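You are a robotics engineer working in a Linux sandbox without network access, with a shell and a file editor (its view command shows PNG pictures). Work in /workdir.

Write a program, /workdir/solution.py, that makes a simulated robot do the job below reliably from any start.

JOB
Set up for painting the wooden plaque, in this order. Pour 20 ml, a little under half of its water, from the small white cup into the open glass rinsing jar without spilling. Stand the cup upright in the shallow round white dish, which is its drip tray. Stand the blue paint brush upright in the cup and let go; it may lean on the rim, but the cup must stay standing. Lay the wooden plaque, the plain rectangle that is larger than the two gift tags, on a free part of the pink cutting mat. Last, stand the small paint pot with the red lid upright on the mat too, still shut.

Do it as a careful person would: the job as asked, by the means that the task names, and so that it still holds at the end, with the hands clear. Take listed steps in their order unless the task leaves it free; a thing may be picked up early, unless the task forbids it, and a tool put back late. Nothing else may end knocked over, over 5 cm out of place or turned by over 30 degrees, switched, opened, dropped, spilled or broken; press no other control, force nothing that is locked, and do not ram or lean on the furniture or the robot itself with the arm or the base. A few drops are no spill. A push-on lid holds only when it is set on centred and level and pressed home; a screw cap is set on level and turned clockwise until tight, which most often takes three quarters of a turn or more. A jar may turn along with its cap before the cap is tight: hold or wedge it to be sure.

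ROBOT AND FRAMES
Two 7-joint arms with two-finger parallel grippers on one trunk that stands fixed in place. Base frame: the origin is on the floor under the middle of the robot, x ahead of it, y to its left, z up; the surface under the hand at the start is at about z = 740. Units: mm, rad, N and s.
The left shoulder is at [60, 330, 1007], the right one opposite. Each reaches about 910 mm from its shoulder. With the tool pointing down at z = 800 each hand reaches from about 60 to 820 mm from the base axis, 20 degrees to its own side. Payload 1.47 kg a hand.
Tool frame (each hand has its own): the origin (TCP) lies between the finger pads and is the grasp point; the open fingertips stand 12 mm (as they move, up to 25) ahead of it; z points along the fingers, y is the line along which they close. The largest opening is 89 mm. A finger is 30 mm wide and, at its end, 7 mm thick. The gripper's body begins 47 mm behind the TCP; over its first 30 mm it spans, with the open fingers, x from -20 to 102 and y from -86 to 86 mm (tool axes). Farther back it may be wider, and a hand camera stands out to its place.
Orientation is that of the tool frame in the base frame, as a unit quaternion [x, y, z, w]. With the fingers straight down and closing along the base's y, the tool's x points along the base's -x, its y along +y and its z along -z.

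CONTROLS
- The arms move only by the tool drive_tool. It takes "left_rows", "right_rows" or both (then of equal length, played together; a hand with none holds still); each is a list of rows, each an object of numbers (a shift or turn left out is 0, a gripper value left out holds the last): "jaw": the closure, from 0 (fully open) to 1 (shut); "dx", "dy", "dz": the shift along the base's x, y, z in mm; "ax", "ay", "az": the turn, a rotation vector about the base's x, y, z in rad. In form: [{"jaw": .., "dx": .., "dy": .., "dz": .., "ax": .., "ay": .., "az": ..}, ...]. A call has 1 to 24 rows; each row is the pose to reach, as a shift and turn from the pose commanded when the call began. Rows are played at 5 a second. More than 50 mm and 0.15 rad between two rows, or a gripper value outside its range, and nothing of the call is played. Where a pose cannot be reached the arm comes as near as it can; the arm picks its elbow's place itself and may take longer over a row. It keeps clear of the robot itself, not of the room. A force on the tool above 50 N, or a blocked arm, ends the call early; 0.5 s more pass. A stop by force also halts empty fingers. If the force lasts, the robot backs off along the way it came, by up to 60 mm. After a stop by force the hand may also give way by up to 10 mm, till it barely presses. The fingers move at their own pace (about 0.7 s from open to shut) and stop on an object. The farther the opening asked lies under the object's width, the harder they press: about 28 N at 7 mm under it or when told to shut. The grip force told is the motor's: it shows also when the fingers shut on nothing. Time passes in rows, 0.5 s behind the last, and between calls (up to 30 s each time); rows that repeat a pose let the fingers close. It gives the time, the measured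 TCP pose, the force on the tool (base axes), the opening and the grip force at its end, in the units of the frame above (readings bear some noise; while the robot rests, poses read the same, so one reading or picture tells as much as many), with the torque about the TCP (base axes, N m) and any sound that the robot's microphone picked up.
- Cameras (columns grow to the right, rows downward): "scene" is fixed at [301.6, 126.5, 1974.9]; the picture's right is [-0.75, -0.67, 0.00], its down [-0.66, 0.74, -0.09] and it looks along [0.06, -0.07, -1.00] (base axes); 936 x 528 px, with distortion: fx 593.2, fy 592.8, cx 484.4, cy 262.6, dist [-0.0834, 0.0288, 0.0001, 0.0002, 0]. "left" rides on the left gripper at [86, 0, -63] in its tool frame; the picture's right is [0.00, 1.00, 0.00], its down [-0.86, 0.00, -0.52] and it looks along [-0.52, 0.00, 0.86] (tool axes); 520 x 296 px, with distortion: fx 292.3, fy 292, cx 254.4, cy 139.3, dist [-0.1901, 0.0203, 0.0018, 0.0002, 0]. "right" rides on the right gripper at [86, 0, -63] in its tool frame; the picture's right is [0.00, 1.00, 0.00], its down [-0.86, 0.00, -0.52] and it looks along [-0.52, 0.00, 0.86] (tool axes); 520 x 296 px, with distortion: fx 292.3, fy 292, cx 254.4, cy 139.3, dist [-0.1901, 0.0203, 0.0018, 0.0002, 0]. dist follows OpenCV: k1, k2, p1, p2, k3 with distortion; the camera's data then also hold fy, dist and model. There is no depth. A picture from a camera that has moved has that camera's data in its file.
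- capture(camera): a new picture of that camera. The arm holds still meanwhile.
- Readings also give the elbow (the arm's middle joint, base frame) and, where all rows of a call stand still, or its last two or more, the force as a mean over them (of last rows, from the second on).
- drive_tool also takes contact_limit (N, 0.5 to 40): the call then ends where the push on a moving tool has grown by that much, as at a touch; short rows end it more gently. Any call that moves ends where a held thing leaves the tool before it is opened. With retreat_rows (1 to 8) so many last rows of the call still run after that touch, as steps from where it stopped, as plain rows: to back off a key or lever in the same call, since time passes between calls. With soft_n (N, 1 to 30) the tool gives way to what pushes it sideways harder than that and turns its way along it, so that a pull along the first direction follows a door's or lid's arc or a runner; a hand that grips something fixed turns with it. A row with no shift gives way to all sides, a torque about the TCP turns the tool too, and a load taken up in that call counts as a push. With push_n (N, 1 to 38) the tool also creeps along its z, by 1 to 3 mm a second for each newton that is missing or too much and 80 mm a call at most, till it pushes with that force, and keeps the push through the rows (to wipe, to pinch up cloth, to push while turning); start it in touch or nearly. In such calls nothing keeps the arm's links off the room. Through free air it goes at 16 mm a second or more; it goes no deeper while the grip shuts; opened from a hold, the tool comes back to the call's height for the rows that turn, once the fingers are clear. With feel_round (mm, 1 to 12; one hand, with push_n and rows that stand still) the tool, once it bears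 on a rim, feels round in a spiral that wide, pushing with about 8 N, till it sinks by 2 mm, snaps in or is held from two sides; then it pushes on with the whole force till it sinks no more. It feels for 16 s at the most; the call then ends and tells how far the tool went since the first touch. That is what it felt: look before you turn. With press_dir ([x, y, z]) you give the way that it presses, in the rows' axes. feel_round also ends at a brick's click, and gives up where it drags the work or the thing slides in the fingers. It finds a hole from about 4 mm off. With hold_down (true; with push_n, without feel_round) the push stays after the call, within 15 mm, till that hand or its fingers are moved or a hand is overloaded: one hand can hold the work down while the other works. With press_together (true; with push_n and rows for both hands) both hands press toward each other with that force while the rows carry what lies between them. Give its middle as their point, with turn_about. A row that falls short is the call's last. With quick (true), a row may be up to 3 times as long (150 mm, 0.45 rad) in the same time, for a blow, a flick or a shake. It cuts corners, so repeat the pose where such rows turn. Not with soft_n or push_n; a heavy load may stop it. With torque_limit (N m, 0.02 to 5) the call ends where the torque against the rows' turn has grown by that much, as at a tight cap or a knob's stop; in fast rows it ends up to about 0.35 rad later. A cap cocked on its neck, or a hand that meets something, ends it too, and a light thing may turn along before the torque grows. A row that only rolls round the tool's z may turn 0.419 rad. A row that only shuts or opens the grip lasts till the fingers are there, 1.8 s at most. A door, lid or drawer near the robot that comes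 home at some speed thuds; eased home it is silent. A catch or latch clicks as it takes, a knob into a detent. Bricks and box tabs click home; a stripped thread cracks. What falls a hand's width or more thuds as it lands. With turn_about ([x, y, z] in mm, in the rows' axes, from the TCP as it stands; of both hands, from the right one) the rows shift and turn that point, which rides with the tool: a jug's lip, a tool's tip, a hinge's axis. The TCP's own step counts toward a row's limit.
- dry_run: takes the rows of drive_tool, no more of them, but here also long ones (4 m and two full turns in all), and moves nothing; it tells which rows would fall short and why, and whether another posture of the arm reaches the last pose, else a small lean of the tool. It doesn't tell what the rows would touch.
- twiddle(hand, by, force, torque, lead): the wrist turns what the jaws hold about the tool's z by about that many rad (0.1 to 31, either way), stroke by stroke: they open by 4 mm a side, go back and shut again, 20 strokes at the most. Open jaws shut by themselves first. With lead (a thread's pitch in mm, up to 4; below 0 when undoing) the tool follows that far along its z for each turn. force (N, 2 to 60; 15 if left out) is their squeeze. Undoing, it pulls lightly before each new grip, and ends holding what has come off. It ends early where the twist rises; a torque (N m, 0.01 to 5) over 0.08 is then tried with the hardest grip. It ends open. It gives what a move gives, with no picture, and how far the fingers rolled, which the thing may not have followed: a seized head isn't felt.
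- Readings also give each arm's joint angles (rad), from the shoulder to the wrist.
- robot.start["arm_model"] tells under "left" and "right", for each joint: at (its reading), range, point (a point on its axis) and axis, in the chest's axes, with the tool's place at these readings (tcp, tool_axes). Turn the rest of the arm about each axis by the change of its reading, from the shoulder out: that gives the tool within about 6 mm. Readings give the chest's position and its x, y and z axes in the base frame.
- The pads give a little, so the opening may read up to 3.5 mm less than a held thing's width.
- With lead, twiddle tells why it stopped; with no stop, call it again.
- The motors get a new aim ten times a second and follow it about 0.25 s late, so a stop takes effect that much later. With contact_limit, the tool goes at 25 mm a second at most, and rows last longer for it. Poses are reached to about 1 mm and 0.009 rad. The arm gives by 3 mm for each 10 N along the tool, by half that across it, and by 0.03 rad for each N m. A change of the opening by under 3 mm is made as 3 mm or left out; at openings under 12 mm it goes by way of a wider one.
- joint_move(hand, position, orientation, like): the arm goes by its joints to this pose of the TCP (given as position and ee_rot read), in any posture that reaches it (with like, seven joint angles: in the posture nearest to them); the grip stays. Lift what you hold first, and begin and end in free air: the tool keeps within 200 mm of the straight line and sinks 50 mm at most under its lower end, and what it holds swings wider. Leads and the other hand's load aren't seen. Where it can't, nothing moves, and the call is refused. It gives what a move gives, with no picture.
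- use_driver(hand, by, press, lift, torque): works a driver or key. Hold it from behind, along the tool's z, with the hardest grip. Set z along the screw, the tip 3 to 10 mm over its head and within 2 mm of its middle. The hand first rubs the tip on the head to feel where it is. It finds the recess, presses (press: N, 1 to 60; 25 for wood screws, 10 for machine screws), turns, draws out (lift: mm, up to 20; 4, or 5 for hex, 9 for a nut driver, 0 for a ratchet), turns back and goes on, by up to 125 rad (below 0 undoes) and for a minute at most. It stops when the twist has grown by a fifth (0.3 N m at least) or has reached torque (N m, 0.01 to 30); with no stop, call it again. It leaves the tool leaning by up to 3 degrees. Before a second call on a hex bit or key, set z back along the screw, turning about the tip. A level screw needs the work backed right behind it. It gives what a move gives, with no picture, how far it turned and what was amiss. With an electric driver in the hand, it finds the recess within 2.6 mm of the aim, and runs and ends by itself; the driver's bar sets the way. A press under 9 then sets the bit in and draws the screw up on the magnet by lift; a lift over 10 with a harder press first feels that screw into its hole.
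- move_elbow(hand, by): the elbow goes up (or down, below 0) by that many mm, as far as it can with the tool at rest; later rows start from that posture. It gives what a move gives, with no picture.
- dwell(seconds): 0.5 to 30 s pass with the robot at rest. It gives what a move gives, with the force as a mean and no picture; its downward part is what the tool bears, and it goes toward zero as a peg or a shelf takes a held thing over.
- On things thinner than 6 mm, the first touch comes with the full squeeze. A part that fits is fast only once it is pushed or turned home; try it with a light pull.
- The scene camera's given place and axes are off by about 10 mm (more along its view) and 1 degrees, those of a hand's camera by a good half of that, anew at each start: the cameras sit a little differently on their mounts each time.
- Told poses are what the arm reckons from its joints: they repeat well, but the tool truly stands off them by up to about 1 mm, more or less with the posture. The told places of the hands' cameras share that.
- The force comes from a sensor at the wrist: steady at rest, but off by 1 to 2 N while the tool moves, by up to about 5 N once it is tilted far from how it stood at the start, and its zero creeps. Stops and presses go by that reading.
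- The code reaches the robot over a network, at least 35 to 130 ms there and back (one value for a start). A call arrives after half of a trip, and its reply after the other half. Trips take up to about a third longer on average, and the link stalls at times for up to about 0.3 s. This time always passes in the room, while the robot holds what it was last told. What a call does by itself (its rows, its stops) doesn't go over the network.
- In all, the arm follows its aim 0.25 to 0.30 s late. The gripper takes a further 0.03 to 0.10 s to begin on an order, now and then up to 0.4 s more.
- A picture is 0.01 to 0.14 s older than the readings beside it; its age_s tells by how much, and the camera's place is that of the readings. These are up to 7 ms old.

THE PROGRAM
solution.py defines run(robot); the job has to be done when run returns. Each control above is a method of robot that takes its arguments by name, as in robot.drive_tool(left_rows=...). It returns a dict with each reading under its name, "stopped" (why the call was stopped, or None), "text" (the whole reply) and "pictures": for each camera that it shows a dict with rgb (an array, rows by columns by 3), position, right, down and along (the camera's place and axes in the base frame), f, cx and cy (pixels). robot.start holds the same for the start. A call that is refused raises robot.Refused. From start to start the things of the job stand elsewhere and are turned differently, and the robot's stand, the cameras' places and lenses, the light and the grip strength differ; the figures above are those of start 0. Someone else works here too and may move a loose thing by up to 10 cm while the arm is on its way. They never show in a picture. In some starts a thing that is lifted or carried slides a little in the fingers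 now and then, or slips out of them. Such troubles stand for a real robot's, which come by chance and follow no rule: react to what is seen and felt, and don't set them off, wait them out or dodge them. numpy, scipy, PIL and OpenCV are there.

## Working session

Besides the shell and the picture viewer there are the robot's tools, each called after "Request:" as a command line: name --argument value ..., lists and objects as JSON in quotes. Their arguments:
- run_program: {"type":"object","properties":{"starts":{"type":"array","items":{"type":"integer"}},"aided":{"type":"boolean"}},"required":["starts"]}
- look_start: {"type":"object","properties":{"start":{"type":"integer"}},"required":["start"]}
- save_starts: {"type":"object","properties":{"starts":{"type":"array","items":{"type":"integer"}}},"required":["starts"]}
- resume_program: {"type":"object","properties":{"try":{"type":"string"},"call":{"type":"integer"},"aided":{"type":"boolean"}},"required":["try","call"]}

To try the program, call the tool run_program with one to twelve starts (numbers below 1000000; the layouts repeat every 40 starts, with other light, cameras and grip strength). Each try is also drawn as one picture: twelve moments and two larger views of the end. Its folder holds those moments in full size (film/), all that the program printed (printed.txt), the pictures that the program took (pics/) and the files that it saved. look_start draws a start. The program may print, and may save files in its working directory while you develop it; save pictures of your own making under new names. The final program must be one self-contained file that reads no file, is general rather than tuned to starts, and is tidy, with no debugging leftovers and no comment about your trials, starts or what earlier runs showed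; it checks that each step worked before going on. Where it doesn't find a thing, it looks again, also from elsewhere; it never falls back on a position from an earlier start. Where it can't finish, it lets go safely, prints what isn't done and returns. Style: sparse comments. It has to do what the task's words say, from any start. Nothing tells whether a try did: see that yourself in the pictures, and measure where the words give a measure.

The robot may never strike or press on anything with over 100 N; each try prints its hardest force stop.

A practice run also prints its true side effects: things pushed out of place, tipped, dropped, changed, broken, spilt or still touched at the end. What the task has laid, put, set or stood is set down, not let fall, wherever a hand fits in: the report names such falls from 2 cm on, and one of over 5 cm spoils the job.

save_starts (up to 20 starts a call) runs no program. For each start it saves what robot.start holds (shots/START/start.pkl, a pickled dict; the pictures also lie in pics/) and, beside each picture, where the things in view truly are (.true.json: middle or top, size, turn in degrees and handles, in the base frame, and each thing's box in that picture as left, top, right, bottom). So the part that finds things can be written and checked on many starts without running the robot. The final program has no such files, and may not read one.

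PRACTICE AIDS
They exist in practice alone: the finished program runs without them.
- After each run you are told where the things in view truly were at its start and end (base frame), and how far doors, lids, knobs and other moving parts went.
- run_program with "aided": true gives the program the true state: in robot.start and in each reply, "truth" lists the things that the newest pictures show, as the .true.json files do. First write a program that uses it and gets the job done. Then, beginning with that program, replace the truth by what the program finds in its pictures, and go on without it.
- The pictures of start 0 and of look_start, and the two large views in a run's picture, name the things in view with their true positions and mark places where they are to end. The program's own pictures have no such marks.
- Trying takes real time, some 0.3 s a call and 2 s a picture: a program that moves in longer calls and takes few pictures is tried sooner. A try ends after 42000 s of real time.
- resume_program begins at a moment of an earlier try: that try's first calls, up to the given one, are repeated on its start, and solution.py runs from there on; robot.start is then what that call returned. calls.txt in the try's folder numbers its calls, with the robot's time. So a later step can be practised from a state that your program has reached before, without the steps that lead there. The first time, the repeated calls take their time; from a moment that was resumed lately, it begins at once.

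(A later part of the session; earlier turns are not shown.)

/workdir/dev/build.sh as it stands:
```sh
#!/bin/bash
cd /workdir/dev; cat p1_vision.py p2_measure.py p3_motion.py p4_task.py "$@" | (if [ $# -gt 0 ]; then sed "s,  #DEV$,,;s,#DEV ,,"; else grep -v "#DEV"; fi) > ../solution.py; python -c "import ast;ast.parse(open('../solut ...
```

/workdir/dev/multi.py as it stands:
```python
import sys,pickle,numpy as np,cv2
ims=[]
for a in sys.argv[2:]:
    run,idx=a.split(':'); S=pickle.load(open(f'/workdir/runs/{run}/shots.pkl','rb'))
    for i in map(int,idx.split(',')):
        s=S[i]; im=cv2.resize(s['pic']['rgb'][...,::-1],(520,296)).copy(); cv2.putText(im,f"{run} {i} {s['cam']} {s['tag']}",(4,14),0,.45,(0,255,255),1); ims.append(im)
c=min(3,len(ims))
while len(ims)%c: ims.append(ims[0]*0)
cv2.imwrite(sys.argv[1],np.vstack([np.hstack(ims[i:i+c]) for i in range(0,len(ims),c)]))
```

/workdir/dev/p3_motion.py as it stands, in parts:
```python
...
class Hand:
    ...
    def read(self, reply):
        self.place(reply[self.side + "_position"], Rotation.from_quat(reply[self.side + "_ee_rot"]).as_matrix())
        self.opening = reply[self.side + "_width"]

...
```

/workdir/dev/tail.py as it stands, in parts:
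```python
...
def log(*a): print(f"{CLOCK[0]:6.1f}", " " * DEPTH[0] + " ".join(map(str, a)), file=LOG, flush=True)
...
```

Request:
run_program --starts '[43,45,50]' --aided true

```text
start 43: the program ran to its end; ended at 99 s after 82 calls; force stops 0; side effects: none; picture: runs/032_start43/film.png
truly, at the start (base frame, mm): cup of clean water middle [445.0, -368.0, 770.0], turned 177.0 degrees; rinsing jar middle [321.0, -161.0, 782.0], turned 167.0 degrees; bead dish middle [323.0, -351.0, 752.0], turned -139.0 degrees; paint brush middle [289.0, 7.0, 745.0], turned 93.0 degrees; water cup top [445.0, -368.0, 744.0], turned 177.0 degrees; wooden plaque middle [369.0, 289.0, 743.0], turned -41.0 degrees; pink cutting mat top [700.0, 250.0, 742.0], turned -90.0 degrees; paint pot middle [460.0, -50.0, 760.0], turned -90.0 degrees; paint pot lid middle [460.0, -50.0, 776.0], turned -90.0 degrees
truly, at the end (base frame, mm): cup of clean water middle [322.0, -352.0, 778.0], turned 167.0 degrees; rinsing jar middle [321.0, -161.0, 782.0], turned 167.0 degrees; bead dish middle [323.0, -351.0, 752.0], turned -139.0 degrees; paint brush middle [289.0, 7.0, 745.0], turned 93.0 degrees; water cup top [322.0, -352.0, 752.0], turned 167.0 degrees; wooden plaque middle [369.0, 289.0, 743.0], turned -41.0 degrees; pink cutting mat top [700.0, 250.0, 742.0], turned -90.0 degrees; paint pot middle [460.0, -50.0, 760.0], turned -90.0 degrees
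Done; about 19.0 ml poured.

start 45: the program ran to its end; ended at 138 s after 127 calls; force stops 0; side effects: none; picture: runs/032_start45/film.png
truly, at the start (base frame, mm): cup of clean water middle [430.0, -453.0, 770.0], turned 117.0 degrees; rinsing jar middle [303.0, -178.0, 782.0], turned 19.0 degrees; bead dish middle [420.0, -250.0, 752.0], turned -90.0 degrees; paint brush middle [216.0, -122.0, 745.0], turned -101.0 degrees; water cup top [430.0, -453.0, 744.0], turned 117.0 degrees; wooden plaque middle [333.0, 394.0, 743.0], turned -139.0 degrees; pink cutting mat top [650.0, 250.0, 742.0], turned -90.0 degrees; paint pot middle [410.0, -50.0, 760.0], turned -90.0 degrees; paint pot lid middle [410.0, -50.0, 776.0], turned -90.0 degrees; paper strip middle [550.0, -14.0, 740.0], its own corners [[452.0, 22.0, 740.0], [645.0, -60.0, 740.0], [649.0, -51.0, 740.0], [456.0, 31.0, 740.0]], 100% lying open; glue stick cap middle [655.0, -115.0, 816.0], turned -90.0 degrees
truly, at the end (base frame, mm): cup of clean water middle [419.0, -250.0, 778.0], turned 102.0 degrees; rinsing jar middle [303.0, -178.0, 782.0], turned 19.0 degrees; bead dish middle [420.0, -250.0, 752.0], turned -90.0 degrees; paint brush middle [216.0, -122.0, 745.0], turned -101.0 degrees; water cup top [419.0, -250.0, 752.0], turned 102.0 degrees; wooden plaque middle [333.0, 394.0, 743.0], turned -139.0 degrees; pink cutting mat top [650.0, 250.0, 742.0], turned -90.0 degrees; paint pot middle [410.0, -50.0, 760.0], turned -90.0 degrees; perforated card middle [545.0, 685.0, 742.0], its own corners [[467.0, 782.0, 740.0], [474.0, 582.0, 740.0], [624.0, 588.0, 740.0], [617.0, 787.0, 740.0]], 100% lying open; wooden gift tag middle [510.0, -345.0, 741.0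], turned -85.0 degrees
Done; about 19.8 ml poured.

start 50: the program ran to its end; ended at 145 s after 128 calls; force stops 0; side effects: none; picture: runs/032_start50/film.png
truly, at the start (base frame, mm): cup of clean water middle [222.0, -98.0, 770.0], turned -82.0 degrees; rinsing jar middle [220.0, -311.0, 782.0], turned -147.0 degrees; bead dish middle [392.0, -357.0, 752.0], turned 147.0 degrees; paint brush middle [217.0, 37.0, 745.0], turned -76.0 degrees; water cup top [222.0, -98.0, 744.0], turned -82.0 degrees; wooden plaque middle [267.0, 243.0, 743.0], turned 24.0 degrees; pink cutting mat top [650.0, 300.0, 742.0], turned -90.0 degrees; paint pot middle [410.0, 0.0, 760.0], turned -90.0 degrees; paint pot lid middle [410.0, 0.0, 776.0], turned -90.0 degrees; wooden gift tag middle [515.0, -200.0, 741.0], turned -96.0 degrees; wooden gift tag middle [510.0, -295.0, 741.0], turned -85.0 degrees; paper strip middle [550.0, 36.0, 740.0], its own corners [[452.0, 72.0, 740.0], [645.0, -10.0, 740.0], [649.0, -1.0, 740.0], [456.0, 81.0, 740.0]], 100% lying open; paper folding stick middle [535.0, -75.0, 743.0], turned -4.0 degrees; glue stick cap middle [655.0, -65.0, 816.0], turned -90.0 degrees; perforated card middle [643.0, 296.0, 744.0], its own corners [[572.0, 399.0, 742.0], [564.0, 199.0, 742.0], [714.0, 193.0, 742.0], [722.0, 393.0, 742.0]], 100% lying open; cutting mat middle [650.0, 300.0, 741.0], turned -90.0 degrees
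truly, at the end (base frame, mm): cup of clean water middle [392.0, -357.0, 778.0], turned -171.0 degrees; rinsing jar middle [220.0, -311.0, 782.0], turned -147.0 degrees; bead dish middle [392.0, -357.0, 752.0], turned 147.0 degrees; paint brush middle [217.0, 37.0, 745.0], turned -76.0 degrees; water cup top [392.0, -357.0, 752.0], turned -171.0 degrees; wooden plaque middle [267.0, 243.0, 743.0], turned 24.0 degrees; pink cutting mat top [650.0, 300.0, 742.0], turned -90.0 degrees; paint pot middle [410.0, 0.0, 760.0], turned -90.0 degrees; perforated card middle [545.0, 735.0, 742.0], its own corners [[467.0, 832.0, 740.0], [474.0, 632.0, 740.0], [624.0, 638.0, 740.0], [617.0, 837.0, 740.0]], 100% lying open
Done; about 19.9 ml poured.
```

```bash
cd /workdir/dev; for d in ../runs/032*; do echo $d $(grep -h "tilt_to\|< read_level" $d/log.txt | cut -c8-90 | sed 's/S(.*//'); done
```

```text
../runs/032_start43 < read_level = [16.05 tilt_to_pour = 1.13 < read_level = [33.36
../runs/032_start45 < read_level = [16.21 tilt_to_pour = 1.14 < read_level = [31.89 tilt_to_pour = 1.16 < read_level = [34.18
../runs/032_start50 < read_level = [16.18 tilt_to_pour = 1.14 < read_level = [31.61 tilt_to_pour = 1.16 < read_level = [34.28
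```

```bash
cd /workdir/dev; grep -v "note(\|dry no" ../runs/032_start43/log.txt | sed -n '/< take/,/> lower/p' | cut -c1-150 | grep -v "pic [0-9]* right$"; echo;  grep -v "note(\|dry no" ../runs/030_start12/log.txt | sed -n '/< take/,/> stand_cup/p' | cut -c1-150 | grep "drive\|rel\|cup_in"
```

```text
  58.4  < take = [ 445.  -366.3  800. ]
  58.4   fit_held_rim = [[ 444.7 -366.4  800.6] 0.62]
  58.4  cup_in_hand( R 0.06) = [[ 17.3   0.1 -15.2] 0.70]
  60.0  drive R 4  [ 447.3 -368.7  820.6] w 39.6 l39.94 j [-0.   0.4 -0.3  1.9  0.4  1.4 -2.9] 
  60.0  > tip_cup( R 16.05)
  60.0   tilt_to_pour = 1.13
  60.0    pic 13 right cup of clean water@[ 445. -368.  812.] tilt0 yaw177.0 rel[-3.9 -1.1  8. ]
  60.0    fit_held_rim = [[ 444.9 -366.6  843. ] 0.62]
  60.0   cup_in_hand( R 0.06) = [[ 17.4   0.1 -15.3] 0.70]
  62.8    drive R 9  [ 377.9 -217.2  819.4] w 39.6 l40.15 j [ 0.2  0.2 -0.1  2.3  0.6  1.2 -2.7] 11s
  62.8   approach = [<[ 378 -218  819] y-45 l40> <[ 335 -175  868] y-45 l40> <[ 340 -180  859] y-45 l-25>]
  62.8    pic 14 right cup of clean water@[ 376. -216.  812.] tilt0 yaw177.0 rel[-3.1 -0.5  7.1]
  62.8   confirm( R jar [ 320.8 -160.7  825. ]) = [ 320.6 -161.1  825. ]
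  64.2   drive R 3  [ 378.3 -217.8  876.1] w 39.6 l39.88 j [ 0.1  0.1 -0.1  2.3  0.5  1.3 -2.6] 
  64.2    pic 15 right cup of clean water@[ 377. -217.  868.] tilt0 yaw177.0 rel[-4.1 -0.4  7.2]
  64.2   confirm( R jar [ 320.6 -161.1  825. ]) = [ 320.3 -161.   825. ]
  64.2    fit_held_rim = [[ 375.8 -215.7  898.5] 0.61]
  64.2   cup_in_hand( R 0.06) = [[ 17.2   0.1 -15.2] 0.70]
  67.3   drive R 11  [ 340.5 -180.3  875. ] w 39.6 l9.98 j [ 0.3 -0.3  0.1  2.7  0.2  0.9 -2.1] 14s
  67.3    pic 17 right cup of clean water@[ 342. -182.  867.] tilt30 yaw-178.0 rel[-3.6 -0.2  7.5]
  67.3   confirm( R jar [ 320.3 -161.   825. ]) = [ 320.3 -160.   825. ]
  67.3    fit_held_rim = [[ 330.2 -170.4  893.1] 0.58]
  67.3   cup_in_hand( R 0.06) = [[ 17.4   0.  -15.2] 0.70]
  72.0   drive R 19  [ 335.7 -175.9  874.9] w 39.6 l10.10 j [ 0.3 -0.3  0.1  2.7  0.2  0.9 -2.1] 36s
  73.8   drive R 5  [ 329.9 -171.4  868.2] w 39.6 l40.05 j [ 0.3 -0.1 -0.2  2.5  0.6  1.2 -2.5] 
  73.8  > stand_cup( R)
  73.8    pic 19 right cup of clean water@[ 328. -170.  860.] tilt2 yaw-178.0 rel[-3.5 -0.4  7.8]
  73.8    fit_held_rim = [[ 326.5 -168.7  890.6] 0.62]
  73.8   cup_in_hand( R 0.21) = [[ 18.    0.  -14.6] 0.72]
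  77.5    drive R 14  [ 325.1 -354.4  835.7] w 39.2 l41.25 j [ 0.   0.  -0.5  2.5  0.4  1.3 -2.8] 
  77.5   approach = [<[ 325 -354  835] y-60 l41> <[ 325 -354  785] y-60 l41>]
  77.5    pic 20 right cup of clean water@[ 323. -352.  828.] tilt0 yaw167.0 rel[-2.7 -0.6  7.9]
  77.5   confirm( R dish [ 323.  -351.1  764. ]) = [ 322.4 -350.6  764. ]
  77.5    fit_held_rim = [[ 322.6 -351.3  858.2] 0.61]
  77.5   cup_in_hand( R 0.21) = [[ 18.1  -0.  -14.5] 0.72]
  77.5   > lower( R <[ 324 -354  785] y-60 l41> 12)

  66.2  cup_in_hand( R 0.06) = [[ 17.7   0.4 -13.5] 0.70]
  67.8  drive R 4  [ 376.2 -158.9  820.3] w 39.7 l40.03 j [ 0.3  0.  -0.1  2.6  1.   0.9 -2.4] 
  67.8    pic 15 right cup of clean water@[ 375. -156.  812.] tilt0 yaw35.0 rel[-3.  -0.4  8.4]
  67.8   cup_in_hand( R 0.06) = [[ 17.7   0.5 -13.5] 0.70]
  71.1    drive R 10  [333.   28.5 819.2] w 39.7 l39.63 j [ 0.8  0.1  0.2  2.4  2.7  0.1 -2.8] 14s
  71.1    pic 16 right cup of clean water@[334.  32. 811.] tilt1 yaw-11.0 rel[-2.5 -0.9  8.6]
  72.7   drive R 3  [332.9  28.1 877.8] w 39.2 l39.72 j [ 0.7 -0.1  0.3  2.5  2.1 -0.  -2. ] 8s
  72.7    pic 17 right cup of clean water@[335.  30. 869.] tilt1 yaw-15.0 rel[-3.5  0.9  8.5]
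  72.7    pic 18 right cup of clean water@[334.  31. 870.] tilt1 yaw-15.0 rel[-3.  -1.3  8. ]
  72.7   cup_in_hand( R 0.06) = [[ 17.7   0.2 -13.5] 0.70]
  76.6   drive R 11  [360.2  73.4 876.8] w 39.2 l10.29 j [ 1.4  0.1 -0.5  2.2  0.1  0.6 -0.2] 30s
  76.6    pic 19 right cup of clean water@[359.  73. 868.] tilt30 yaw-17.0 rel[-2.5 -0.8  8.5]
  76.6   cup_in_hand( R 0.06) = [[ 14.7  -0.4 -10.8] 0.68]
  81.3   drive R 19  [365.   81.4 880.2] w 39.2 l9.15 j [ 1.4  0.2 -0.5  2.2  0.1  0.7 -0.2] 49s
  81.3   pic 21 right cup of clean water@[364.  80. 871.] tilt32 yaw-16.0 rel[-3.2 -0.2  8.8]
  83.4   drive R 5  [368.3  85.6 872. ] w 39.2 l39.33 j [ 1.1  0.1 -0.   2.3  1.9 -0.  -1.8] 
```

```bash
cd /workdir/dev; python - <<'E'
import glob,re,numpy as np
for d in sorted(glob.glob('../runs/02[6-9]*')+glob.glob('../runs/03*')):
    L=open(d+'/log.txt').read().split('\n'); prev=None; out=[]
    for i,l in enumerate(L):
        if '< take' in l: prev=None
        m=re.search(r'cup_in_hand\(.*= \[\[([^\]]*)\] ([\d.]+)',l)
        if m:
            v=np.array(m[1].split(),float); sh=L[i-1].split()[-1].strip(']')
            if prev is not None and np.linalg.norm(v-prev)>1.0:
                t=next((re.search(r'tilt\d+.*?\]',x)[0] for x in L[i-1:i-6:-1] if 'cup of' in x),'')
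                out.append(f"{re.search(r'pic (.d+)'.replace('.d',chr(92)+'d'),L[i-2])[1]}:{(v-prev).round(1)} sh{sh} {t}")
            prev=v
    if out: print(d[8:],*out,sep='\n   ')
E
python multi.py /tmp/m.png 030_start12:18,20,22
```

```text
026_start44
   21:[-1.6  0.  -0.1] sh0.72 tilt2 yaw-87.0 rel[-2.3 -0.5  9.7]
   24:[2.1 0.  1.8] sh0.81 tilt2 yaw-87.0 rel[-1.7 -0.3 10.7]
026_start59
   21:[-2.3 -0.1 -0.3] sh0.59 tilt2 yaw172.0 rel[-4.4  0.4 10.2]
027_start1
   39:[-1.1  0.  -0.2] sh0.68 tilt1 yaw-98.0 rel[-3.1 -0.5  8.1]
028_start42
   15:[-1.7 -0.1 -0.1] sh0.76 tilt2 yaw173.0 rel[-4.7 -0.   8.3]
029_start2
   21:[-4.9  0.   0.7] sh0.58 tilt3 yaw172.0 rel[-5.9 -0.2 11.5]
029_start42
   27:[-1.9  0.  -0.3] sh0.72 tilt2 yaw-172.0 rel[-5.5 -0.6  7.5]
030_start1
   17:[-1.6  0.2 -0.7] sh0.68 tilt1 yaw-139.0 rel[-3.8 -0.4  8.1]
030_start12
   20:[-3.  -0.6  2.7] sh0.41 tilt30 yaw-17.0 rel[-2.5 -0.8  8.5]
   22:[ 3.   0.7 -2.7] sh0.66 tilt1 yaw-14.0 rel[-3.4  0.3  8.8]
   24:[-3.  -0.1  0.3] sh0.60 tilt2 yaw-16.0 rel[-5.1 -0.4  8.4]
030_start55
   29:[-5.1 -0.3  1. ] sh0.44 tilt3 yaw99.0 rel[-5.6  0.1 12.1]
   31:[-2.3  0.1 -0.6] sh0.42 tilt1 yaw99.0 rel[-8.   0.3 12.7]
031_start44
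   26:[2.5 0.2 2.9] sh0.86 tilt4 yaw-117.0 rel[-0.6 -0.  11. ]
```

View /tmp/m.png

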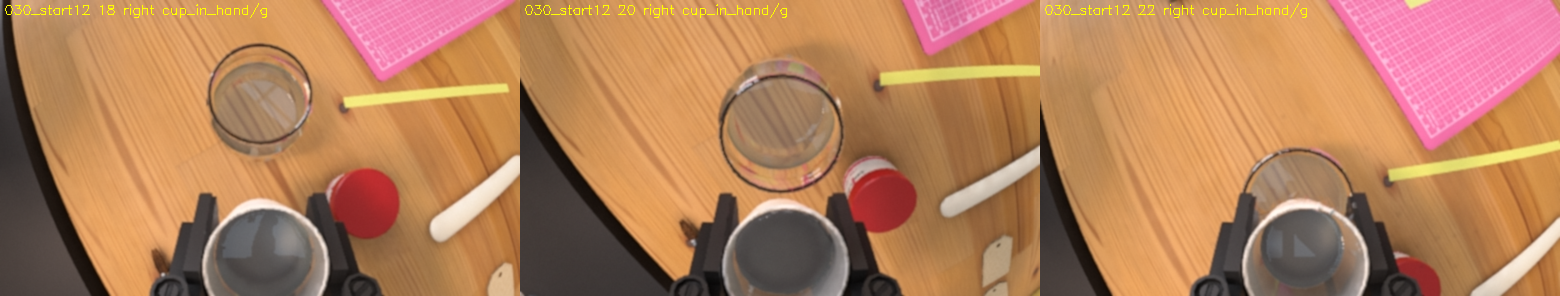

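```bash
cd /workdir/dev; ./build.sh; python - <<'E'
import ast,re
s=open('/workdir/solution.py').read(); t=ast.parse(s)
names=[n.id for n in ast.walk(t) if isinstance(n,ast.Name) and isinstance(n.ctx,ast.Store) and n.id.isupper() and len(n.id)>1]+[n.name for n in ast.walk(t) if isinstance(n,(ast.FunctionDef,ast.ClassDef))]
print([n for n in set(names) if len(re.findall(r'\b'+n+r'\b',s))<2])
print(len(s.split('\n')), max(map(len,s.split('\n'))))
print([l for l in s.split('\n') if '#' in l or 'open(' in l or 'print(' in l or 'truth' in l])
E
sed -n 1,45p ../solution.py; sed -n '/def lift_cup/,/# The brush/p' ../solution.py
```

```text
['__getitem__']
1372 120
['# Sizes in mm.', "# Survey views: table point (y toward the hand's own side), distance, yaw and lean in degrees.", 'POUR_ROWS = (0, 9, 13, 19)  # Tilting begins, holding begins, righting begins, righting ends.', '# ---------------------------------------------------------------- pictures', '# ---------------------------------------------------------------- camera mount', '# ---------------------------------------------------------------- finding things', '# ---------------------------------------------------------------- measuring', '# ---------------------------------------------------------------- moving', '# ---------------------------------------------------------------- the job', '    # Knowing where things are', '    # Getting about', '    # Taking and leaving', '    # The cup', '    # The brush', '    # The mat', '    # The whole', '        print(f"Setback: {snag}")', '        print(f"Done; about {job.poured:.1f} ml poured.")', '        print("Not done: " + ", ".join(what for what, *_ in steps))']
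"""Set up for painting: pour, stand the cup in the dish, brush in the cup, plaque and pot on the mat."""
from collections import namedtuple
from itertools import islice, product

import cv2
import numpy as np
from scipy import ndimage, optimize
from scipy.spatial.transform import Rotation

rad = np.radians
UP = np.array([0.0, 0.0, 1.0])

# Sizes in mm.
TABLE = 740.0
WORK_AREA = (110.0, 860.0, -680.0, 720.0)
Round = namedtuple("Round", "radius height")
ROUND = {"cup": Round(20.0, 60.0), "jar": Round(36.0, 85.0), "dish": Round(55.0, 24.0), "pot": Round(26.5, 42.0)}
CUP_BORE, CUP_DEPTH, JAR_MOUTH, JAR_NECK, DISH_FLOOR, MAT_TOP = 18.5, 56.5, 30.6, 33.0, 8.0, 2.0
PLAQUE = (100.0, 65.0, 6.0)
BRUSH_LENGTH, BRUSH_AXIS, BRISTLES, BRUSH_HEAD = 184.0, 4.5, 21.5, 48.0

NAMES = ("cup", "jar", "dish", "brush", "plaque", "pot")
Sighting = namedtuple("Sighting", "at angle score")
SURE = {"cup": 0.7, "jar": 0.6, "dish": 0.65, "brush": 0.7, "plaque": 0.72, "pot": 0.7}

# Survey views: table point (y toward the hand's own side), distance, yaw and lean in degrees.
SURVEY = ((340, 370, 400, 20, 31), (340, 60, 400, 0, 31), (430, 140, 340, 90, 31), (400, 200, 330, 165, 5),
          (400, 300, 330, 50, 0), (640, 230, 380, 20, 5))
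CLOSE, FAR = 230.0, 370.0
CARRY, CRUISE, FREE_AIR = 42.0, 870.0, 1010.0

FULL_OPENING, WRIST, REACH = 89.0, 270.0, 695.0
WIDTH = {"cup": 40.0, "brush": 9.0, "plaque": 65.0, "pot": 53.0}
OPENING = {"cup": 75.0, "brush": 34.0, "plaque": 82.0, "pot": 80.0}
HOVER = {"cup": 80.0, "brush": 70.0, "plaque": 90.0, "pot": 80.0}
CUP_LEAN, BRUSH_SLANT = rad(40), rad(18)

CUP_LEVER, POUR_SWIVEL, CARRY_SWIVEL = 44.0, rad(3.5), rad(12)
DRY_TILT, POUR_AIM, DRIP_AIM = rad(30), 3.0, 10.0
POUR_ROWS = (0, 9, 13, 19)  # Tilting begins, holding begins, righting begins, righting ends.
AMOUNT, SHORTFALL, TOP_UP, ML_PER_MM = 20.0, 1.8, 0.4, 1.1
HELD_BACK, IN_TIME = 4.0, 0.89


def wrapped(angle):
    def lift_cup(self, hand, seen):
        self.take(hand, "cup", seen)
        self.first_rim = None
        self.cup_in_hand(hand, POUR_SWIVEL)
        hand.move(hand.pose.shifted(CARRY * UP), step=11)

    def tip_cup(self, hand, depth):
        """Tilt the cup about its lip, low over the middle of the jar, and right it again.
        The last drops run back along the cup, so the lip moves forward for them."""
        def lip_over(jar, yaw, angle, beyond=POUR_AIM):
            lip = rim + ROUND["cup"].radius * np.array([np.cos(upright), 0, np.sin(upright)])
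            wall = min(ROUND["cup"].height, (JAR_NECK + beyond) / max(np.sin(angle), 0.1))
            return holding(lip, jar - beyond * heading(yaw) + (wall * np.cos(angle) + 6) * UP, yaw, upright - angle)

        def plan(jar):
            low = np.r_[jar[:2], TABLE + CARRY - 6]
            return [[lip_over(low + 60 * heading(yaw), yaw, 0.0), lip_over(jar, yaw, 0.0), lip_over(jar, yaw, tilt)]
                    for yaw in hand.yaws(jar)], None, None, ["jar"]

        tilt = tilt_to_pour(self.aim - self.poured, depth)
        rim, upright = self.cup_in_hand(hand, POUR_SWIVEL)
        jar, yaw = self.bring_to(hand, "jar", plan)
        hand.move(hand.pose.at_height(lip_over(jar, yaw, 0.0).p[2] + 8))
        jar = self.confirm(hand, "jar", jar)
        rim, upright = self.cup_in_hand(hand, POUR_SWIVEL)
        try:
            hand.move(*[lip_over(jar, yaw, angle) for angle in np.linspace(0, DRY_TILT, 8)])
            self.confirm(hand, "jar", jar)
            rim, upright = self.cup_in_hand(hand, POUR_SWIVEL)
            rows = np.arange(POUR_ROWS[-1]) + 1
            angles = np.interp(rows, POUR_ROWS, (DRY_TILT, tilt, tilt, DRY_TILT))
            beyonds = np.interp(rows, POUR_ROWS[1:3], (POUR_AIM, DRIP_AIM))
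            self.depth_before, self.aim = depth, self.aim + TOP_UP
            hand.follow([lip_over(jar, yaw, angle, beyond) for angle, beyond in zip(angles, beyonds)])
        finally:
            angles = np.arange(upright - hand.pose.lean, 0, -rad(7))[1:]
            hand.follow([lip_over(jar, yaw, angle, DRIP_AIM) for angle in (*angles, 0.0)])

    def stand_cup(self, hand):
        def standing(dish, yaw):
            return holding(rim, np.r_[dish[:2], TABLE + DISH_FLOOR + ROUND["cup"].height], yaw, upright)

        def plan(dish):
            poses = [standing(dish, yaw) for yaw in hand.yaws(dish)]
            return [[pose.shifted(50 * UP), pose] for pose in poses], None, hand.shape(60), ["dish"]

        rim, upright = self.cup_in_hand(hand, CARRY_SWIVEL)
        dish, yaw = self.bring_to(hand, "dish", plan)
        rim, upright = self.cup_in_hand(hand, CARRY_SWIVEL)
        self.lower(hand, standing(dish, yaw), 12)
        self.confirm(hand, "dish", dish)
        self.base["cup"], self.leads["cup"] = TABLE + DISH_FLOOR, [Sighting(standing(dish, yaw).point(rim), 0.0, 1.0)]
        self.release(hand)
        return self.locate(hand, "cup")

    def off_dish(self, cup):
        return np.linalg.norm((cup.at - self.leads["dish"][0].at)[:2])

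    def pour_and_stand(self, hand):
        self.begin(hand)
        for name in ("jar", "dish"):
            self.recall(hand, name)
        cup = self.locate(hand, "cup")
        base = TABLE + DISH_FLOOR * (self.off_dish(cup) < ROUND["dish"].radius)
        if base != self.base["cup"]:
            self.base["cup"] = base
            cup = self.locate(hand, "cup")
        for _ in range(4):
            depth, cup = self.read_level(hand, cup)
            if self.depth_before is not None:
                self.poured += ML_PER_MM * (depth - self.depth_before)
                self.depth_before = None
            short = self.poured < AMOUNT - SHORTFALL
            if not short and self.off_dish(cup) < 15:
                return
            self.lift_cup(hand, cup)
            if short:
                self.tip_cup(hand, depth)
            cup = self.stand_cup(hand)
        raise Snag("too little water left the cup")

    # The brush
```

```bash
cd /workdir/dev && ./build.sh && wc -l ../solution.py && python -m pyflakes ../solution.py; sed -n 1,200p ../solution.py
```

```text
1371 ../solution.py
"""Set up for painting: pour, stand the cup in the dish, brush in the cup, plaque and pot on the mat."""
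from collections import namedtuple
from itertools import islice, product

import cv2
import numpy as np
from scipy import ndimage, optimize
from scipy.spatial.transform import Rotation

rad = np.radians
UP = np.array([0.0, 0.0, 1.0])

# Sizes in mm.
TABLE = 740.0
WORK_AREA = (110.0, 860.0, -680.0, 720.0)
Round = namedtuple("Round", "radius height")
ROUND = {"cup": Round(20.0, 60.0), "jar": Round(36.0, 85.0), "dish": Round(55.0, 24.0), "pot": Round(26.5, 42.0)}
CUP_BORE, CUP_DEPTH, JAR_MOUTH, JAR_NECK, DISH_FLOOR, MAT_TOP = 18.5, 56.5, 30.6, 33.0, 8.0, 2.0
PLAQUE = (100.0, 65.0, 6.0)
BRUSH_LENGTH, BRUSH_AXIS, BRISTLES, BRUSH_HEAD = 184.0, 4.5, 21.5, 48.0

NAMES = ("cup", "jar", "dish", "brush", "plaque", "pot")
Sighting = namedtuple("Sighting", "at angle score")
SURE = {"cup": 0.7, "jar": 0.6, "dish": 0.65, "brush": 0.7, "plaque": 0.72, "pot": 0.7}

# Survey views: table point (y toward the hand's own side), distance, yaw and lean in degrees.
SURVEY = ((340, 370, 400, 20, 31), (340, 60, 400, 0, 31), (430, 140, 340, 90, 31), (400, 200, 330, 165, 5),
          (400, 300, 330, 50, 0), (640, 230, 380, 20, 5))
CLOSE, FAR = 230.0, 370.0
CARRY, CRUISE, FREE_AIR = 42.0, 870.0, 1010.0

FULL_OPENING, WRIST, REACH = 89.0, 270.0, 695.0
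WIDTH = {"cup": 40.0, "brush": 9.0, "plaque": 65.0, "pot": 53.0}
OPENING = {"cup": 75.0, "brush": 34.0, "plaque": 82.0, "pot": 80.0}
HOVER = {"cup": 80.0, "brush": 70.0, "plaque": 90.0, "pot": 80.0}
CUP_LEAN, BRUSH_SLANT = rad(40), rad(18)

CUP_LEVER, POUR_SWIVEL, CARRY_SWIVEL = 44.0, rad(3.5), rad(12)
DRY_TILT, POUR_AIM, DRIP_AIM = rad(30), 3.0, 10.0
POUR_ROWS = (0, 9, 13, 19)  # Tilting begins, holding begins, righting begins, righting ends.
AMOUNT, SHORTFALL, TOP_UP, ML_PER_MM = 20.0, 1.8, 0.4, 1.1
HELD_BACK, IN_TIME = 4.0, 0.89


def wrapped(angle):
    return (angle + np.pi) % (2 * np.pi) - np.pi


def heading(angle):
    angle = np.asarray(angle, float)
    return np.stack([np.cos(angle), np.sin(angle), 0 * angle], -1)


def circle(count):
    return heading(np.arange(count) * 2 * np.pi / count)


def box(xs, ys, zs):
    return np.array([[x, y, z] for x in xs for y in ys for z in zs], float)


def tip_ahead(opening):
    """How far the fingertips stand ahead of the TCP."""
    return np.sqrt(55.0 ** 2 - (opening / 2 - 8.9) ** 2) - 30.0


def mean_of_known(values, axis=0):
    known = np.isfinite(values)
    count = known.sum(axis)
    return np.where(count > 0, np.where(known, values, 0).sum(axis) / np.maximum(count, 1), np.nan)


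# ---------------------------------------------------------------- pictures

class View:
    """A picture with its camera model and colour features; hidden pixels read as NaN."""

    def __init__(self, picture, mount=np.zeros(6)):
        self.rgb = picture["rgb"].astype(np.float32)
        self.told = (np.array(picture["position"], float),
                     np.array([picture["right"], picture["down"], picture["along"]], float).T)
        self.f = np.array([picture["f"], picture.get("fy", picture["f"])])
        self.c = np.array([picture["cx"], picture["cy"]])
        self.dist = np.array(picture.get("dist", np.zeros(5)), float)
        self.size = np.array(self.rgb.shape[1::-1])
        self.correct(mount)
        corners = np.array([[0, 0], [1, 0], [0, 1], [1, 1]]) * self.size
        self.widest = (self.unbend(corners) ** 2).sum(1).max()
        r, g, b = np.log(self.rgb + 12).transpose(2, 0, 1)
        wood = b[(b - r < -0.4) & (b < g)]
        self.maps = {"light": np.log(self.rgb.sum(2) + 36), "white": b - np.median(wood if wood.size else b),
                     "pale": b - r, "red": r - g, "pink": b - g, "grain": np.log(self.rgb[..., 1:].sum(2) + 24)}

    def correct(self, mount):
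        p, R = self.told
        self.p, self.R = p + R @ mount[:3], R @ Rotation.from_rotvec(mount[3:]).as_matrix()

    def bend(self, n):
        x, y = n[..., 0], n[..., 1]
        k1, k2, p1, p2, k3 = self.dist
        r = x * x + y * y
        g = 1 + r * (k1 + r * (k2 + r * k3))
        return np.stack([x * g + 2 * p1 * x * y + p2 * (r + 2 * x * x),
                         y * g + p1 * (r + 2 * y * y) + 2 * p2 * x * y], -1)

    def unbend(self, pixels):
        want = (pixels - self.c) / self.f
        n = want.copy()
        for _ in range(25):
            n = np.clip(n + want - self.bend(n), -1.5, 1.5)
        return n

    def flatten(self, points):
        q = (points - self.p) @ self.R
        return q[..., :2] / np.maximum(q[..., 2:], 1e-3)

    def project(self, points):
        n = self.flatten(points)
        inside = (n * n).sum(-1, keepdims=True) <= self.widest
        return np.where(inside, self.bend(np.clip(n, -2, 2)) * self.f + self.c, -99.0)

    def sample(self, points, name):
        pixels = self.project(points).astype(np.float32)
        rows = pixels.reshape(-1, pixels.shape[-2], 2)
        return cv2.remap(self.maps[name], rows, None, cv2.INTER_LINEAR, borderValue=np.nan).reshape(points.shape[:-1])

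    def hide(self, points):
        """Blank out the convex hull of the points."""
        hull = cv2.convexHull(np.clip(self.flatten(points), -1.3, 1.3).astype(np.float32))[:, 0]
        outline = np.concatenate([np.linspace(a, b, 8) for a, b in zip(hull, np.roll(hull, -1, 0))])
        mask = np.zeros(self.rgb.shape[:2], np.uint8)
        cv2.fillPoly(mask, [np.round(self.bend(outline) * self.f + self.c).astype(np.int32)], 1)
        for plane in self.maps.values():
            plane[mask > 0] = np.nan

    def hide_fingers(self, p, R, opening, margin=1.5):
        tip, inner = tip_ahead(opening) + margin, opening / 2 - margin
        for side in (-1, 1):
            for half, thick, zs in ((16, 7, (tip, -45)), (16, 16, (tip - 20, -45)), (16, 36, (tip - 45, -45))):
                ys = side * np.array([inner, inner + thick + 2 * margin])
                self.hide(p + box((-half - margin, half + margin), ys, zs) @ R.T)

    def grain_size(self, point):
        """Millimetres that one pixel covers at the point."""
        return np.linalg.norm(point - self.p) / self.f[0]


def plane_grid(area, z, step):
    x, y = np.meshgrid(np.arange(area[0], area[1], step), np.arange(area[2], area[3], step), indexing="ij")
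    return np.stack([x, y, np.full_like(x, z)], -1)


class Plan:
    """The part of a level plane that a view sees, as a top view."""

    def __init__(self, view, z, finest=1.0):
        coarse = plane_grid(WORK_AREA, z, 10.0)
        steep = view.p[2] - z > 0.45 * np.linalg.norm(coarse - view.p, axis=-1)
        seen = coarse[np.isfinite(view.sample(coarse, "light")) & steep]
        self.empty = len(seen) < 12
        if not self.empty:
            low, high = seen.min(0) - 10, seen.max(0) + 10
            self.step = max(finest, 0.9 * (view.p[2] - z) / view.f[0])
            self.view = view
            self.points = plane_grid((low[0], high[0], low[1], high[1]), z, self.step)

    def __getitem__(self, name):
        return self.view.sample(self.points, name)

    def shifted(self, plane, offset):
        """For each cell, the value that lies the offset away from it."""
        move = np.array([[1, 0, offset[1] / self.step], [0, 1, offset[0] / self.step]])
        return cv2.warpAffine(plane, move, plane.shape[::-1], flags=cv2.INTER_LINEAR | cv2.WARP_INVERSE_MAP,
                              borderValue=np.nan)

    def peaks(self, score, least, count=3):
        score = np.nan_to_num(score, nan=-9.0)
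        tops = np.argwhere((score == ndimage.maximum_filter(score, int(30 / self.step))) & (score > least))
        return sorted(map(tuple, tops), key=lambda cell: -score[cell])[:count]


# ---------------------------------------------------------------- camera mount

def table_texture(view, points):
    plane = view.sample(points, "grain")
    known = np.isfinite(plane) & (plane > np.log(90))
    plane, weight = np.where(known, plane, 0), known.astype(np.float32)
    fine, broad = (cv2.GaussianBlur(plane, (0, 0), s) / (cv2.GaussianBlur(weight, (0, 0), s) + 1e-6) for s in (0.8, 5))
    return np.where(known, np.clip(fine - broad, -0.12, 0.12), 0).astype(np.float32), known


def match_patches(views, reach, half=18, step=1.25):
    """Pairs of table points that show the same patch in two views, weighted by direction."""
    points = plane_grid(WORK_AREA, TABLE, step)
    textures = [table_texture(view, points) for view in views]
    wide, found = half + reach, []
    for a, (first, known_a) in enumerate(textures):
        for b, (second, known_b) in enumerate(textures[:a]):
            both = cv2.erode((known_a & known_b).astype(np.uint8), np.ones((2 * half + 9,) * 2), borderValue=0)
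            for i, j in np.argwhere(both[wide:-wide:16, wide:-wide:16]) * 16 + wide:
python3.13: No module named pyflakes
```

Request:
run_program --starts '[20,21,22,23,24]' --aided false

```text
start 20: the program ran to its end; ended at 288 s after 218 calls; force stops 0; side effects: none; picture: runs/033_start20/film.png
truly, at the start (base frame, mm): cup of clean water middle [410.0, -111.0, 770.0], turned -7.0 degrees; rinsing jar middle [272.0, -65.0, 782.0], turned -131.0 degrees; bead dish middle [378.0, -347.0, 752.0], turned -98.0 degrees; paint brush middle [235.0, 182.0, 745.0], turned -93.0 degrees; water cup top [410.0, -111.0, 744.0], turned -7.0 degrees; wooden plaque middle [359.0, 270.0, 743.0], turned 116.0 degrees; pink cutting mat top [650.0, 350.0, 742.0], turned -90.0 degrees; paint pot middle [410.0, 50.0, 760.0], turned -90.0 degrees; paint pot lid middle [410.0, 50.0, 776.0], turned -90.0 degrees; paper strip middle [550.0, 86.0, 740.0], its own corners [[452.0, 122.0, 740.0], [645.0, 40.0, 740.0], [649.0, 49.0, 740.0], [456.0, 131.0, 740.0]], 100% lying open; perforated card middle [643.0, 346.0, 744.0], its own corners [[572.0, 449.0, 742.0], [564.0, 249.0, 742.0], [714.0, 243.0, 742.0], [722.0, 443.0, 742.0]], 100% lying open; cutting mat middle [650.0, 350.0, 741.0], turned -90.0 degrees; wooden gift tag middle [515.0, -150.0, 741.0], turned -96.0 degrees; paper folding stick middle [535.0, -25.0, 743.0], turned -4.0 degrees; glue stick cap middle [655.0, -15.0, 816.0], turned -90.0 degrees
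truly, at the end (base frame, mm): cup of clean water middle [379.0, -347.0, 778.0], turned 9.0 degrees; rinsing jar middle [272.0, -65.0, 782.0], turned -131.0 degrees; bead dish middle [378.0, -347.0, 752.0], turned -98.0 degrees; paint brush middle [380.0, -322.0, 835.0], turned -92.0 degrees; water cup top [379.0, -347.0, 752.0], turned 9.0 degrees; wooden plaque middle [567.0, 188.0, 745.0], turned -180.0 degrees; pink cutting mat top [650.0, 350.0, 742.0], turned -90.0 degrees
truly, parts that move: corner rounder button slides from 0 (shut) to 8 (open) mm: -0 at the start, -0 to -0 on the way, -0 at the end
Done; about 20.6 ml poured.

start 21: the program ran to its end; ended at 345 s after 254 calls; force stops 0; side effects: none; picture: runs/033_start21/film.png
truly, at the start (base frame, mm): cup of clean water middle [315.0, -34.0, 770.0], turned -135.0 degrees; rinsing jar middle [401.0, -42.0, 782.0], turned 4.0 degrees; bead dish middle [394.0, -232.0, 752.0], turned 8.0 degrees; paint brush middle [278.0, 46.0, 745.0], turned 160.0 degrees; water cup top [315.0, -34.0, 744.0], turned -135.0 degrees; wooden plaque middle [262.0, 322.0, 743.0], turned 109.0 degrees; pink cutting mat top [650.0, 350.0, 742.0], turned -90.0 degrees; paint pot middle [410.0, 50.0, 760.0], turned -90.0 degrees; paint pot lid middle [410.0, 50.0, 776.0], turned -90.0 degrees; paper strip middle [550.0, 86.0, 740.0], its own corners [[452.0, 122.0, 740.0], [645.0, 40.0, 740.0], [649.0, 49.0, 740.0], [456.0, 131.0, 740.0]], 100% lying open; wooden gift tag middle [515.0, -150.0, 741.0], turned -96.0 degrees; paper folding stick middle [535.0, -25.0, 743.0], turned -4.0 degrees; glue stick cap middle [655.0, -15.0, 816.0], turned -90.0 degrees; wooden gift tag middle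 [510.0, -245.0, 741.0], turned -85.0 degrees; perforated card middle [643.0, 346.0, 744.0], its own corners [[572.0, 449.0, 742.0], [564.0, 249.0, 742.0], [714.0, 243.0, 742.0], [722.0, 443.0, 742.0]], 100% lying open; glue stick middle [655.0, -15.0, 778.0], turned -90.0 degrees
truly, at the end (base frame, mm): cup of clean water middle [394.0, -232.0, 778.0], turned -65.0 degrees; rinsing jar middle [401.0, -42.0, 782.0], turned 4.0 degrees; bead dish middle [394.0, -232.0, 752.0], turned 8.0 degrees; paint brush middle [416.0, -244.0, 836.0], turned 151.0 degrees; water cup top [394.0, -232.0, 752.0], turned -65.0 degrees; wooden plaque middle [567.0, 192.0, 745.0], turned -180.0 degrees; pink cutting mat top [650.0, 350.0, 742.0], turned -90.0 degrees
truly, parts that move: corner rounder button slides from 0 (shut) to 8 (open) mm: -0 at the start, -0 to -0 on the way, -0 at the end
Setback: the cup shifted in the fingers
Done; about 24.6 ml poured.

start 22: the program ran to its end; ended at 278 s after 216 calls; force stops 0; side effects: none; picture: runs/033_start22/film.png
truly, at the start (base frame, mm): cup of clean water middle [210.0, -472.0, 770.0], turned -91.0 degrees; rinsing jar middle [259.0, 26.0, 782.0], turned -1.0 degrees; bead dish middle [424.0, -343.0, 752.0], turned 92.0 degrees; paint brush middle [278.0, -80.0, 745.0], turned 170.0 degrees; water cup top [210.0, -472.0, 744.0], turned -91.0 degrees; wooden plaque middle [343.0, 373.0, 743.0], turned 64.0 degrees; pink cutting mat top [650.0, 250.0, 742.0], turned -90.0 degrees; paint pot middle [410.0, -50.0, 760.0], turned -90.0 degrees; paint pot lid middle [410.0, -50.0, 776.0], turned -90.0 degrees; paper strip middle [550.0, -14.0, 740.0], its own corners [[452.0, 22.0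, 740.0], [645.0, -60.0, 740.0], [649.0, -51.0, 740.0], [456.0, 31.0, 740.0]], 100% lying open; paper folding stick middle [535.0, -125.0, 743.0], turned -4.0 degrees; glue stick cap middle [655.0, -115.0, 816.0], turned -90.0 degrees
truly, at the end (base frame, mm): cup of clean water middle [424.0, -344.0, 778.0], turned -47.0 degrees; rinsing jar middle [259.0, 26.0, 782.0], turned -1.0 degrees; bead dish middle [424.0, -343.0, 752.0], turned 92.0 degrees; paint brush middle [442.0, -362.0, 835.0], turned 134.0 degrees; water cup top [424.0, -344.0, 752.0], turned -47.0 degrees; wooden plaque middle [567.0, 87.0, 745.0], turned 180.0 degrees; pink cutting mat top [650.0, 250.0, 742.0], turned -90.0 degrees; paint pot middle [535.0, 360.0, 762.0], turned -75.0 degrees; perforated card middle [545.0, 685.0, 742.0], its own corners [[467.0, 782.0, 740.0], [474.0, 582.0, 740.0], [624.0, 588.0, 740.0], [617.0, 787.0, 740.0]], 100% lying open; paint pot lid middle [535.0, 360.0, 778.0], turned -75.0 degrees; wooden gift tag middle [510.0, -345.0, 741.0], turned -85.0 degrees
truly, parts that move: punch drawer slides from 0 (shut) to 92 (open) mm: 0 at the start, 0 to 0 on the way, 0 at the end; circle punch ram slides from 0 (shut) to 4 (open) mm: -0 at the start, -0 to -0 on the way, -0 at the end; corner rounder button slides from 0 (shut) to 8 (open) mm: -0 at the start, -0 to -0 on the way, -0 at the end
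Done; about 21.3 ml poured.

start 23: the program ran to its end; ended at 271 s after 218 calls; force stops 0; side effects: none; picture: runs/033_start23/film.png
truly, at the start (base frame, mm): cup of clean water middle [292.0, -340.0, 770.0], turned 150.0 degrees; rinsing jar middle [320.0, -42.0, 782.0], turned -90.0 degrees; bead dish middle [327.0, -190.0, 752.0], turned 36.0 degrees; paint brush middle [321.0, 70.0, 745.0], turned -158.0 degrees; water cup top [292.0, -340.0, 744.0], turned 150.0 degrees; wooden plaque middle [335.0, 361.0, 743.0], turned 17.0 degrees; pink cutting mat top [700.0, 350.0, 742.0], turned -90.0 degrees; paint pot middle [460.0, 50.0, 760.0], turned -90.0 degrees; paint pot lid middle [460.0, 50.0, 776.0], turned -90.0 degrees; paper strip middle [600.0, 86.0, 740.0], its own corners [[502.0, 122.0, 740.0], [695.0, 40.0, 740.0], [699.0, 49.0, 740.0], [506.0, 131.0, 740.0]], 100% lying open; wooden gift tag middle [565.0, -150.0, 741.0], turned -96.0 degrees; wooden gift tag middle [560.0, -245.0, 741.0], turned -85.0 degrees
truly, at the end (base frame, mm): cup of clean water middle [326.0, -190.0, 778.0], turned 164.0 degrees; rinsing jar middle [320.0, -42.0, 782.0], turned -90.0 degrees; bead dish middle [327.0, -190.0, 752.0], turned 36.0 degrees; paint brush middle [348.0, -202.0, 836.0], turned 149.0 degrees; water cup top [326.0, -190.0, 752.0], turned 164.0 degrees; wooden plaque middle [618.0, 189.0, 745.0], turned 0.0 degrees; pink cutting mat top [700.0, 350.0, 742.0], turned -90.0 degrees; paint pot middle [582.0, 420.0, 762.0], turned -90.0 degrees; paint pot lid middle [582.0, 420.0, 778.0], turned -90.0 degrees
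truly, parts that move: punch drawer slides from 0 (shut) to 92 (open) mm: 0 at the start, 0 to 0 on the way, 0 at the end
Done; about 21.0 ml poured.

start 24: the program ran to its end; ended at 297 s after 250 calls; force stops 0; side effects: none; picture: runs/033_start24/film.png
truly, at the start (base frame, mm): cup of clean water middle [289.0, -304.0, 770.0], turned -38.0 degrees; rinsing jar middle [324.0, -35.0, 782.0], turned 126.0 degrees; bead dish middle [405.0, -340.0, 752.0], turned 122.0 degrees; paint brush middle [394.0, 151.0, 745.0], turned 19.0 degrees; water cup top [289.0, -304.0, 744.0], turned -38.0 degrees; wooden plaque middle [377.0, 406.0, 743.0], turned 89.0 degrees; pink cutting mat top [700.0, 350.0, 742.0], turned -90.0 degrees; paint pot middle [460.0, 50.0, 760.0], turned -90.0 degrees; paint pot lid middle [460.0, 50.0, 776.0], turned -90.0 degrees; wooden gift tag middle [560.0, -245.0, 741.0], turned -85.0 degrees; wooden gift tag middle [565.0, -150.0, 741.0], turned -96.0 degrees; paper strip middle [600.0, 86.0, 740.0], its own corners [[502.0, 122.0, 740.0], [695.0, 40.0, 740.0], [699.0, 49.0, 740.0], [506.0, 131.0, 740.0]], 100% lying open; paper folding stick middle [585.0, -25.0, 743.0], turned -4.0 degrees; glue stick cap middle [705.0, -15.0, 816.0], turned -90.0 degrees
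truly, at the end (base frame, mm): cup of clean water middle [406.0, -341.0, 778.0], turned -52.0 degrees; rinsing jar middle [324.0, -35.0, 782.0], turned 126.0 degrees; bead dish middle [405.0, -340.0, 752.0], turned 122.0 degrees; paint brush middle [383.0, -354.0, 836.0], turned 31.0 degrees; water cup top [406.0, -341.0, 752.0], turned -52.0 degrees; wooden plaque middle [620.0, 192.0, 745.0], turned -180.0 degrees; pink cutting mat top [700.0, 350.0, 742.0], turned -90.0 degrees; paint pot middle [586.0, 464.0, 762.0], turned -90.0 degrees; paint pot lid middle [586.0, 464.0, 778.0], turned -90.0 degrees
truly, parts that move: punch drawer slides from 0 (shut) to 92 (open) mm: 0 at the start, 0 to 0 on the way, 0 at the end
Setback: the cup shifted in the fingers
Done; about 20.2 ml poured.
```

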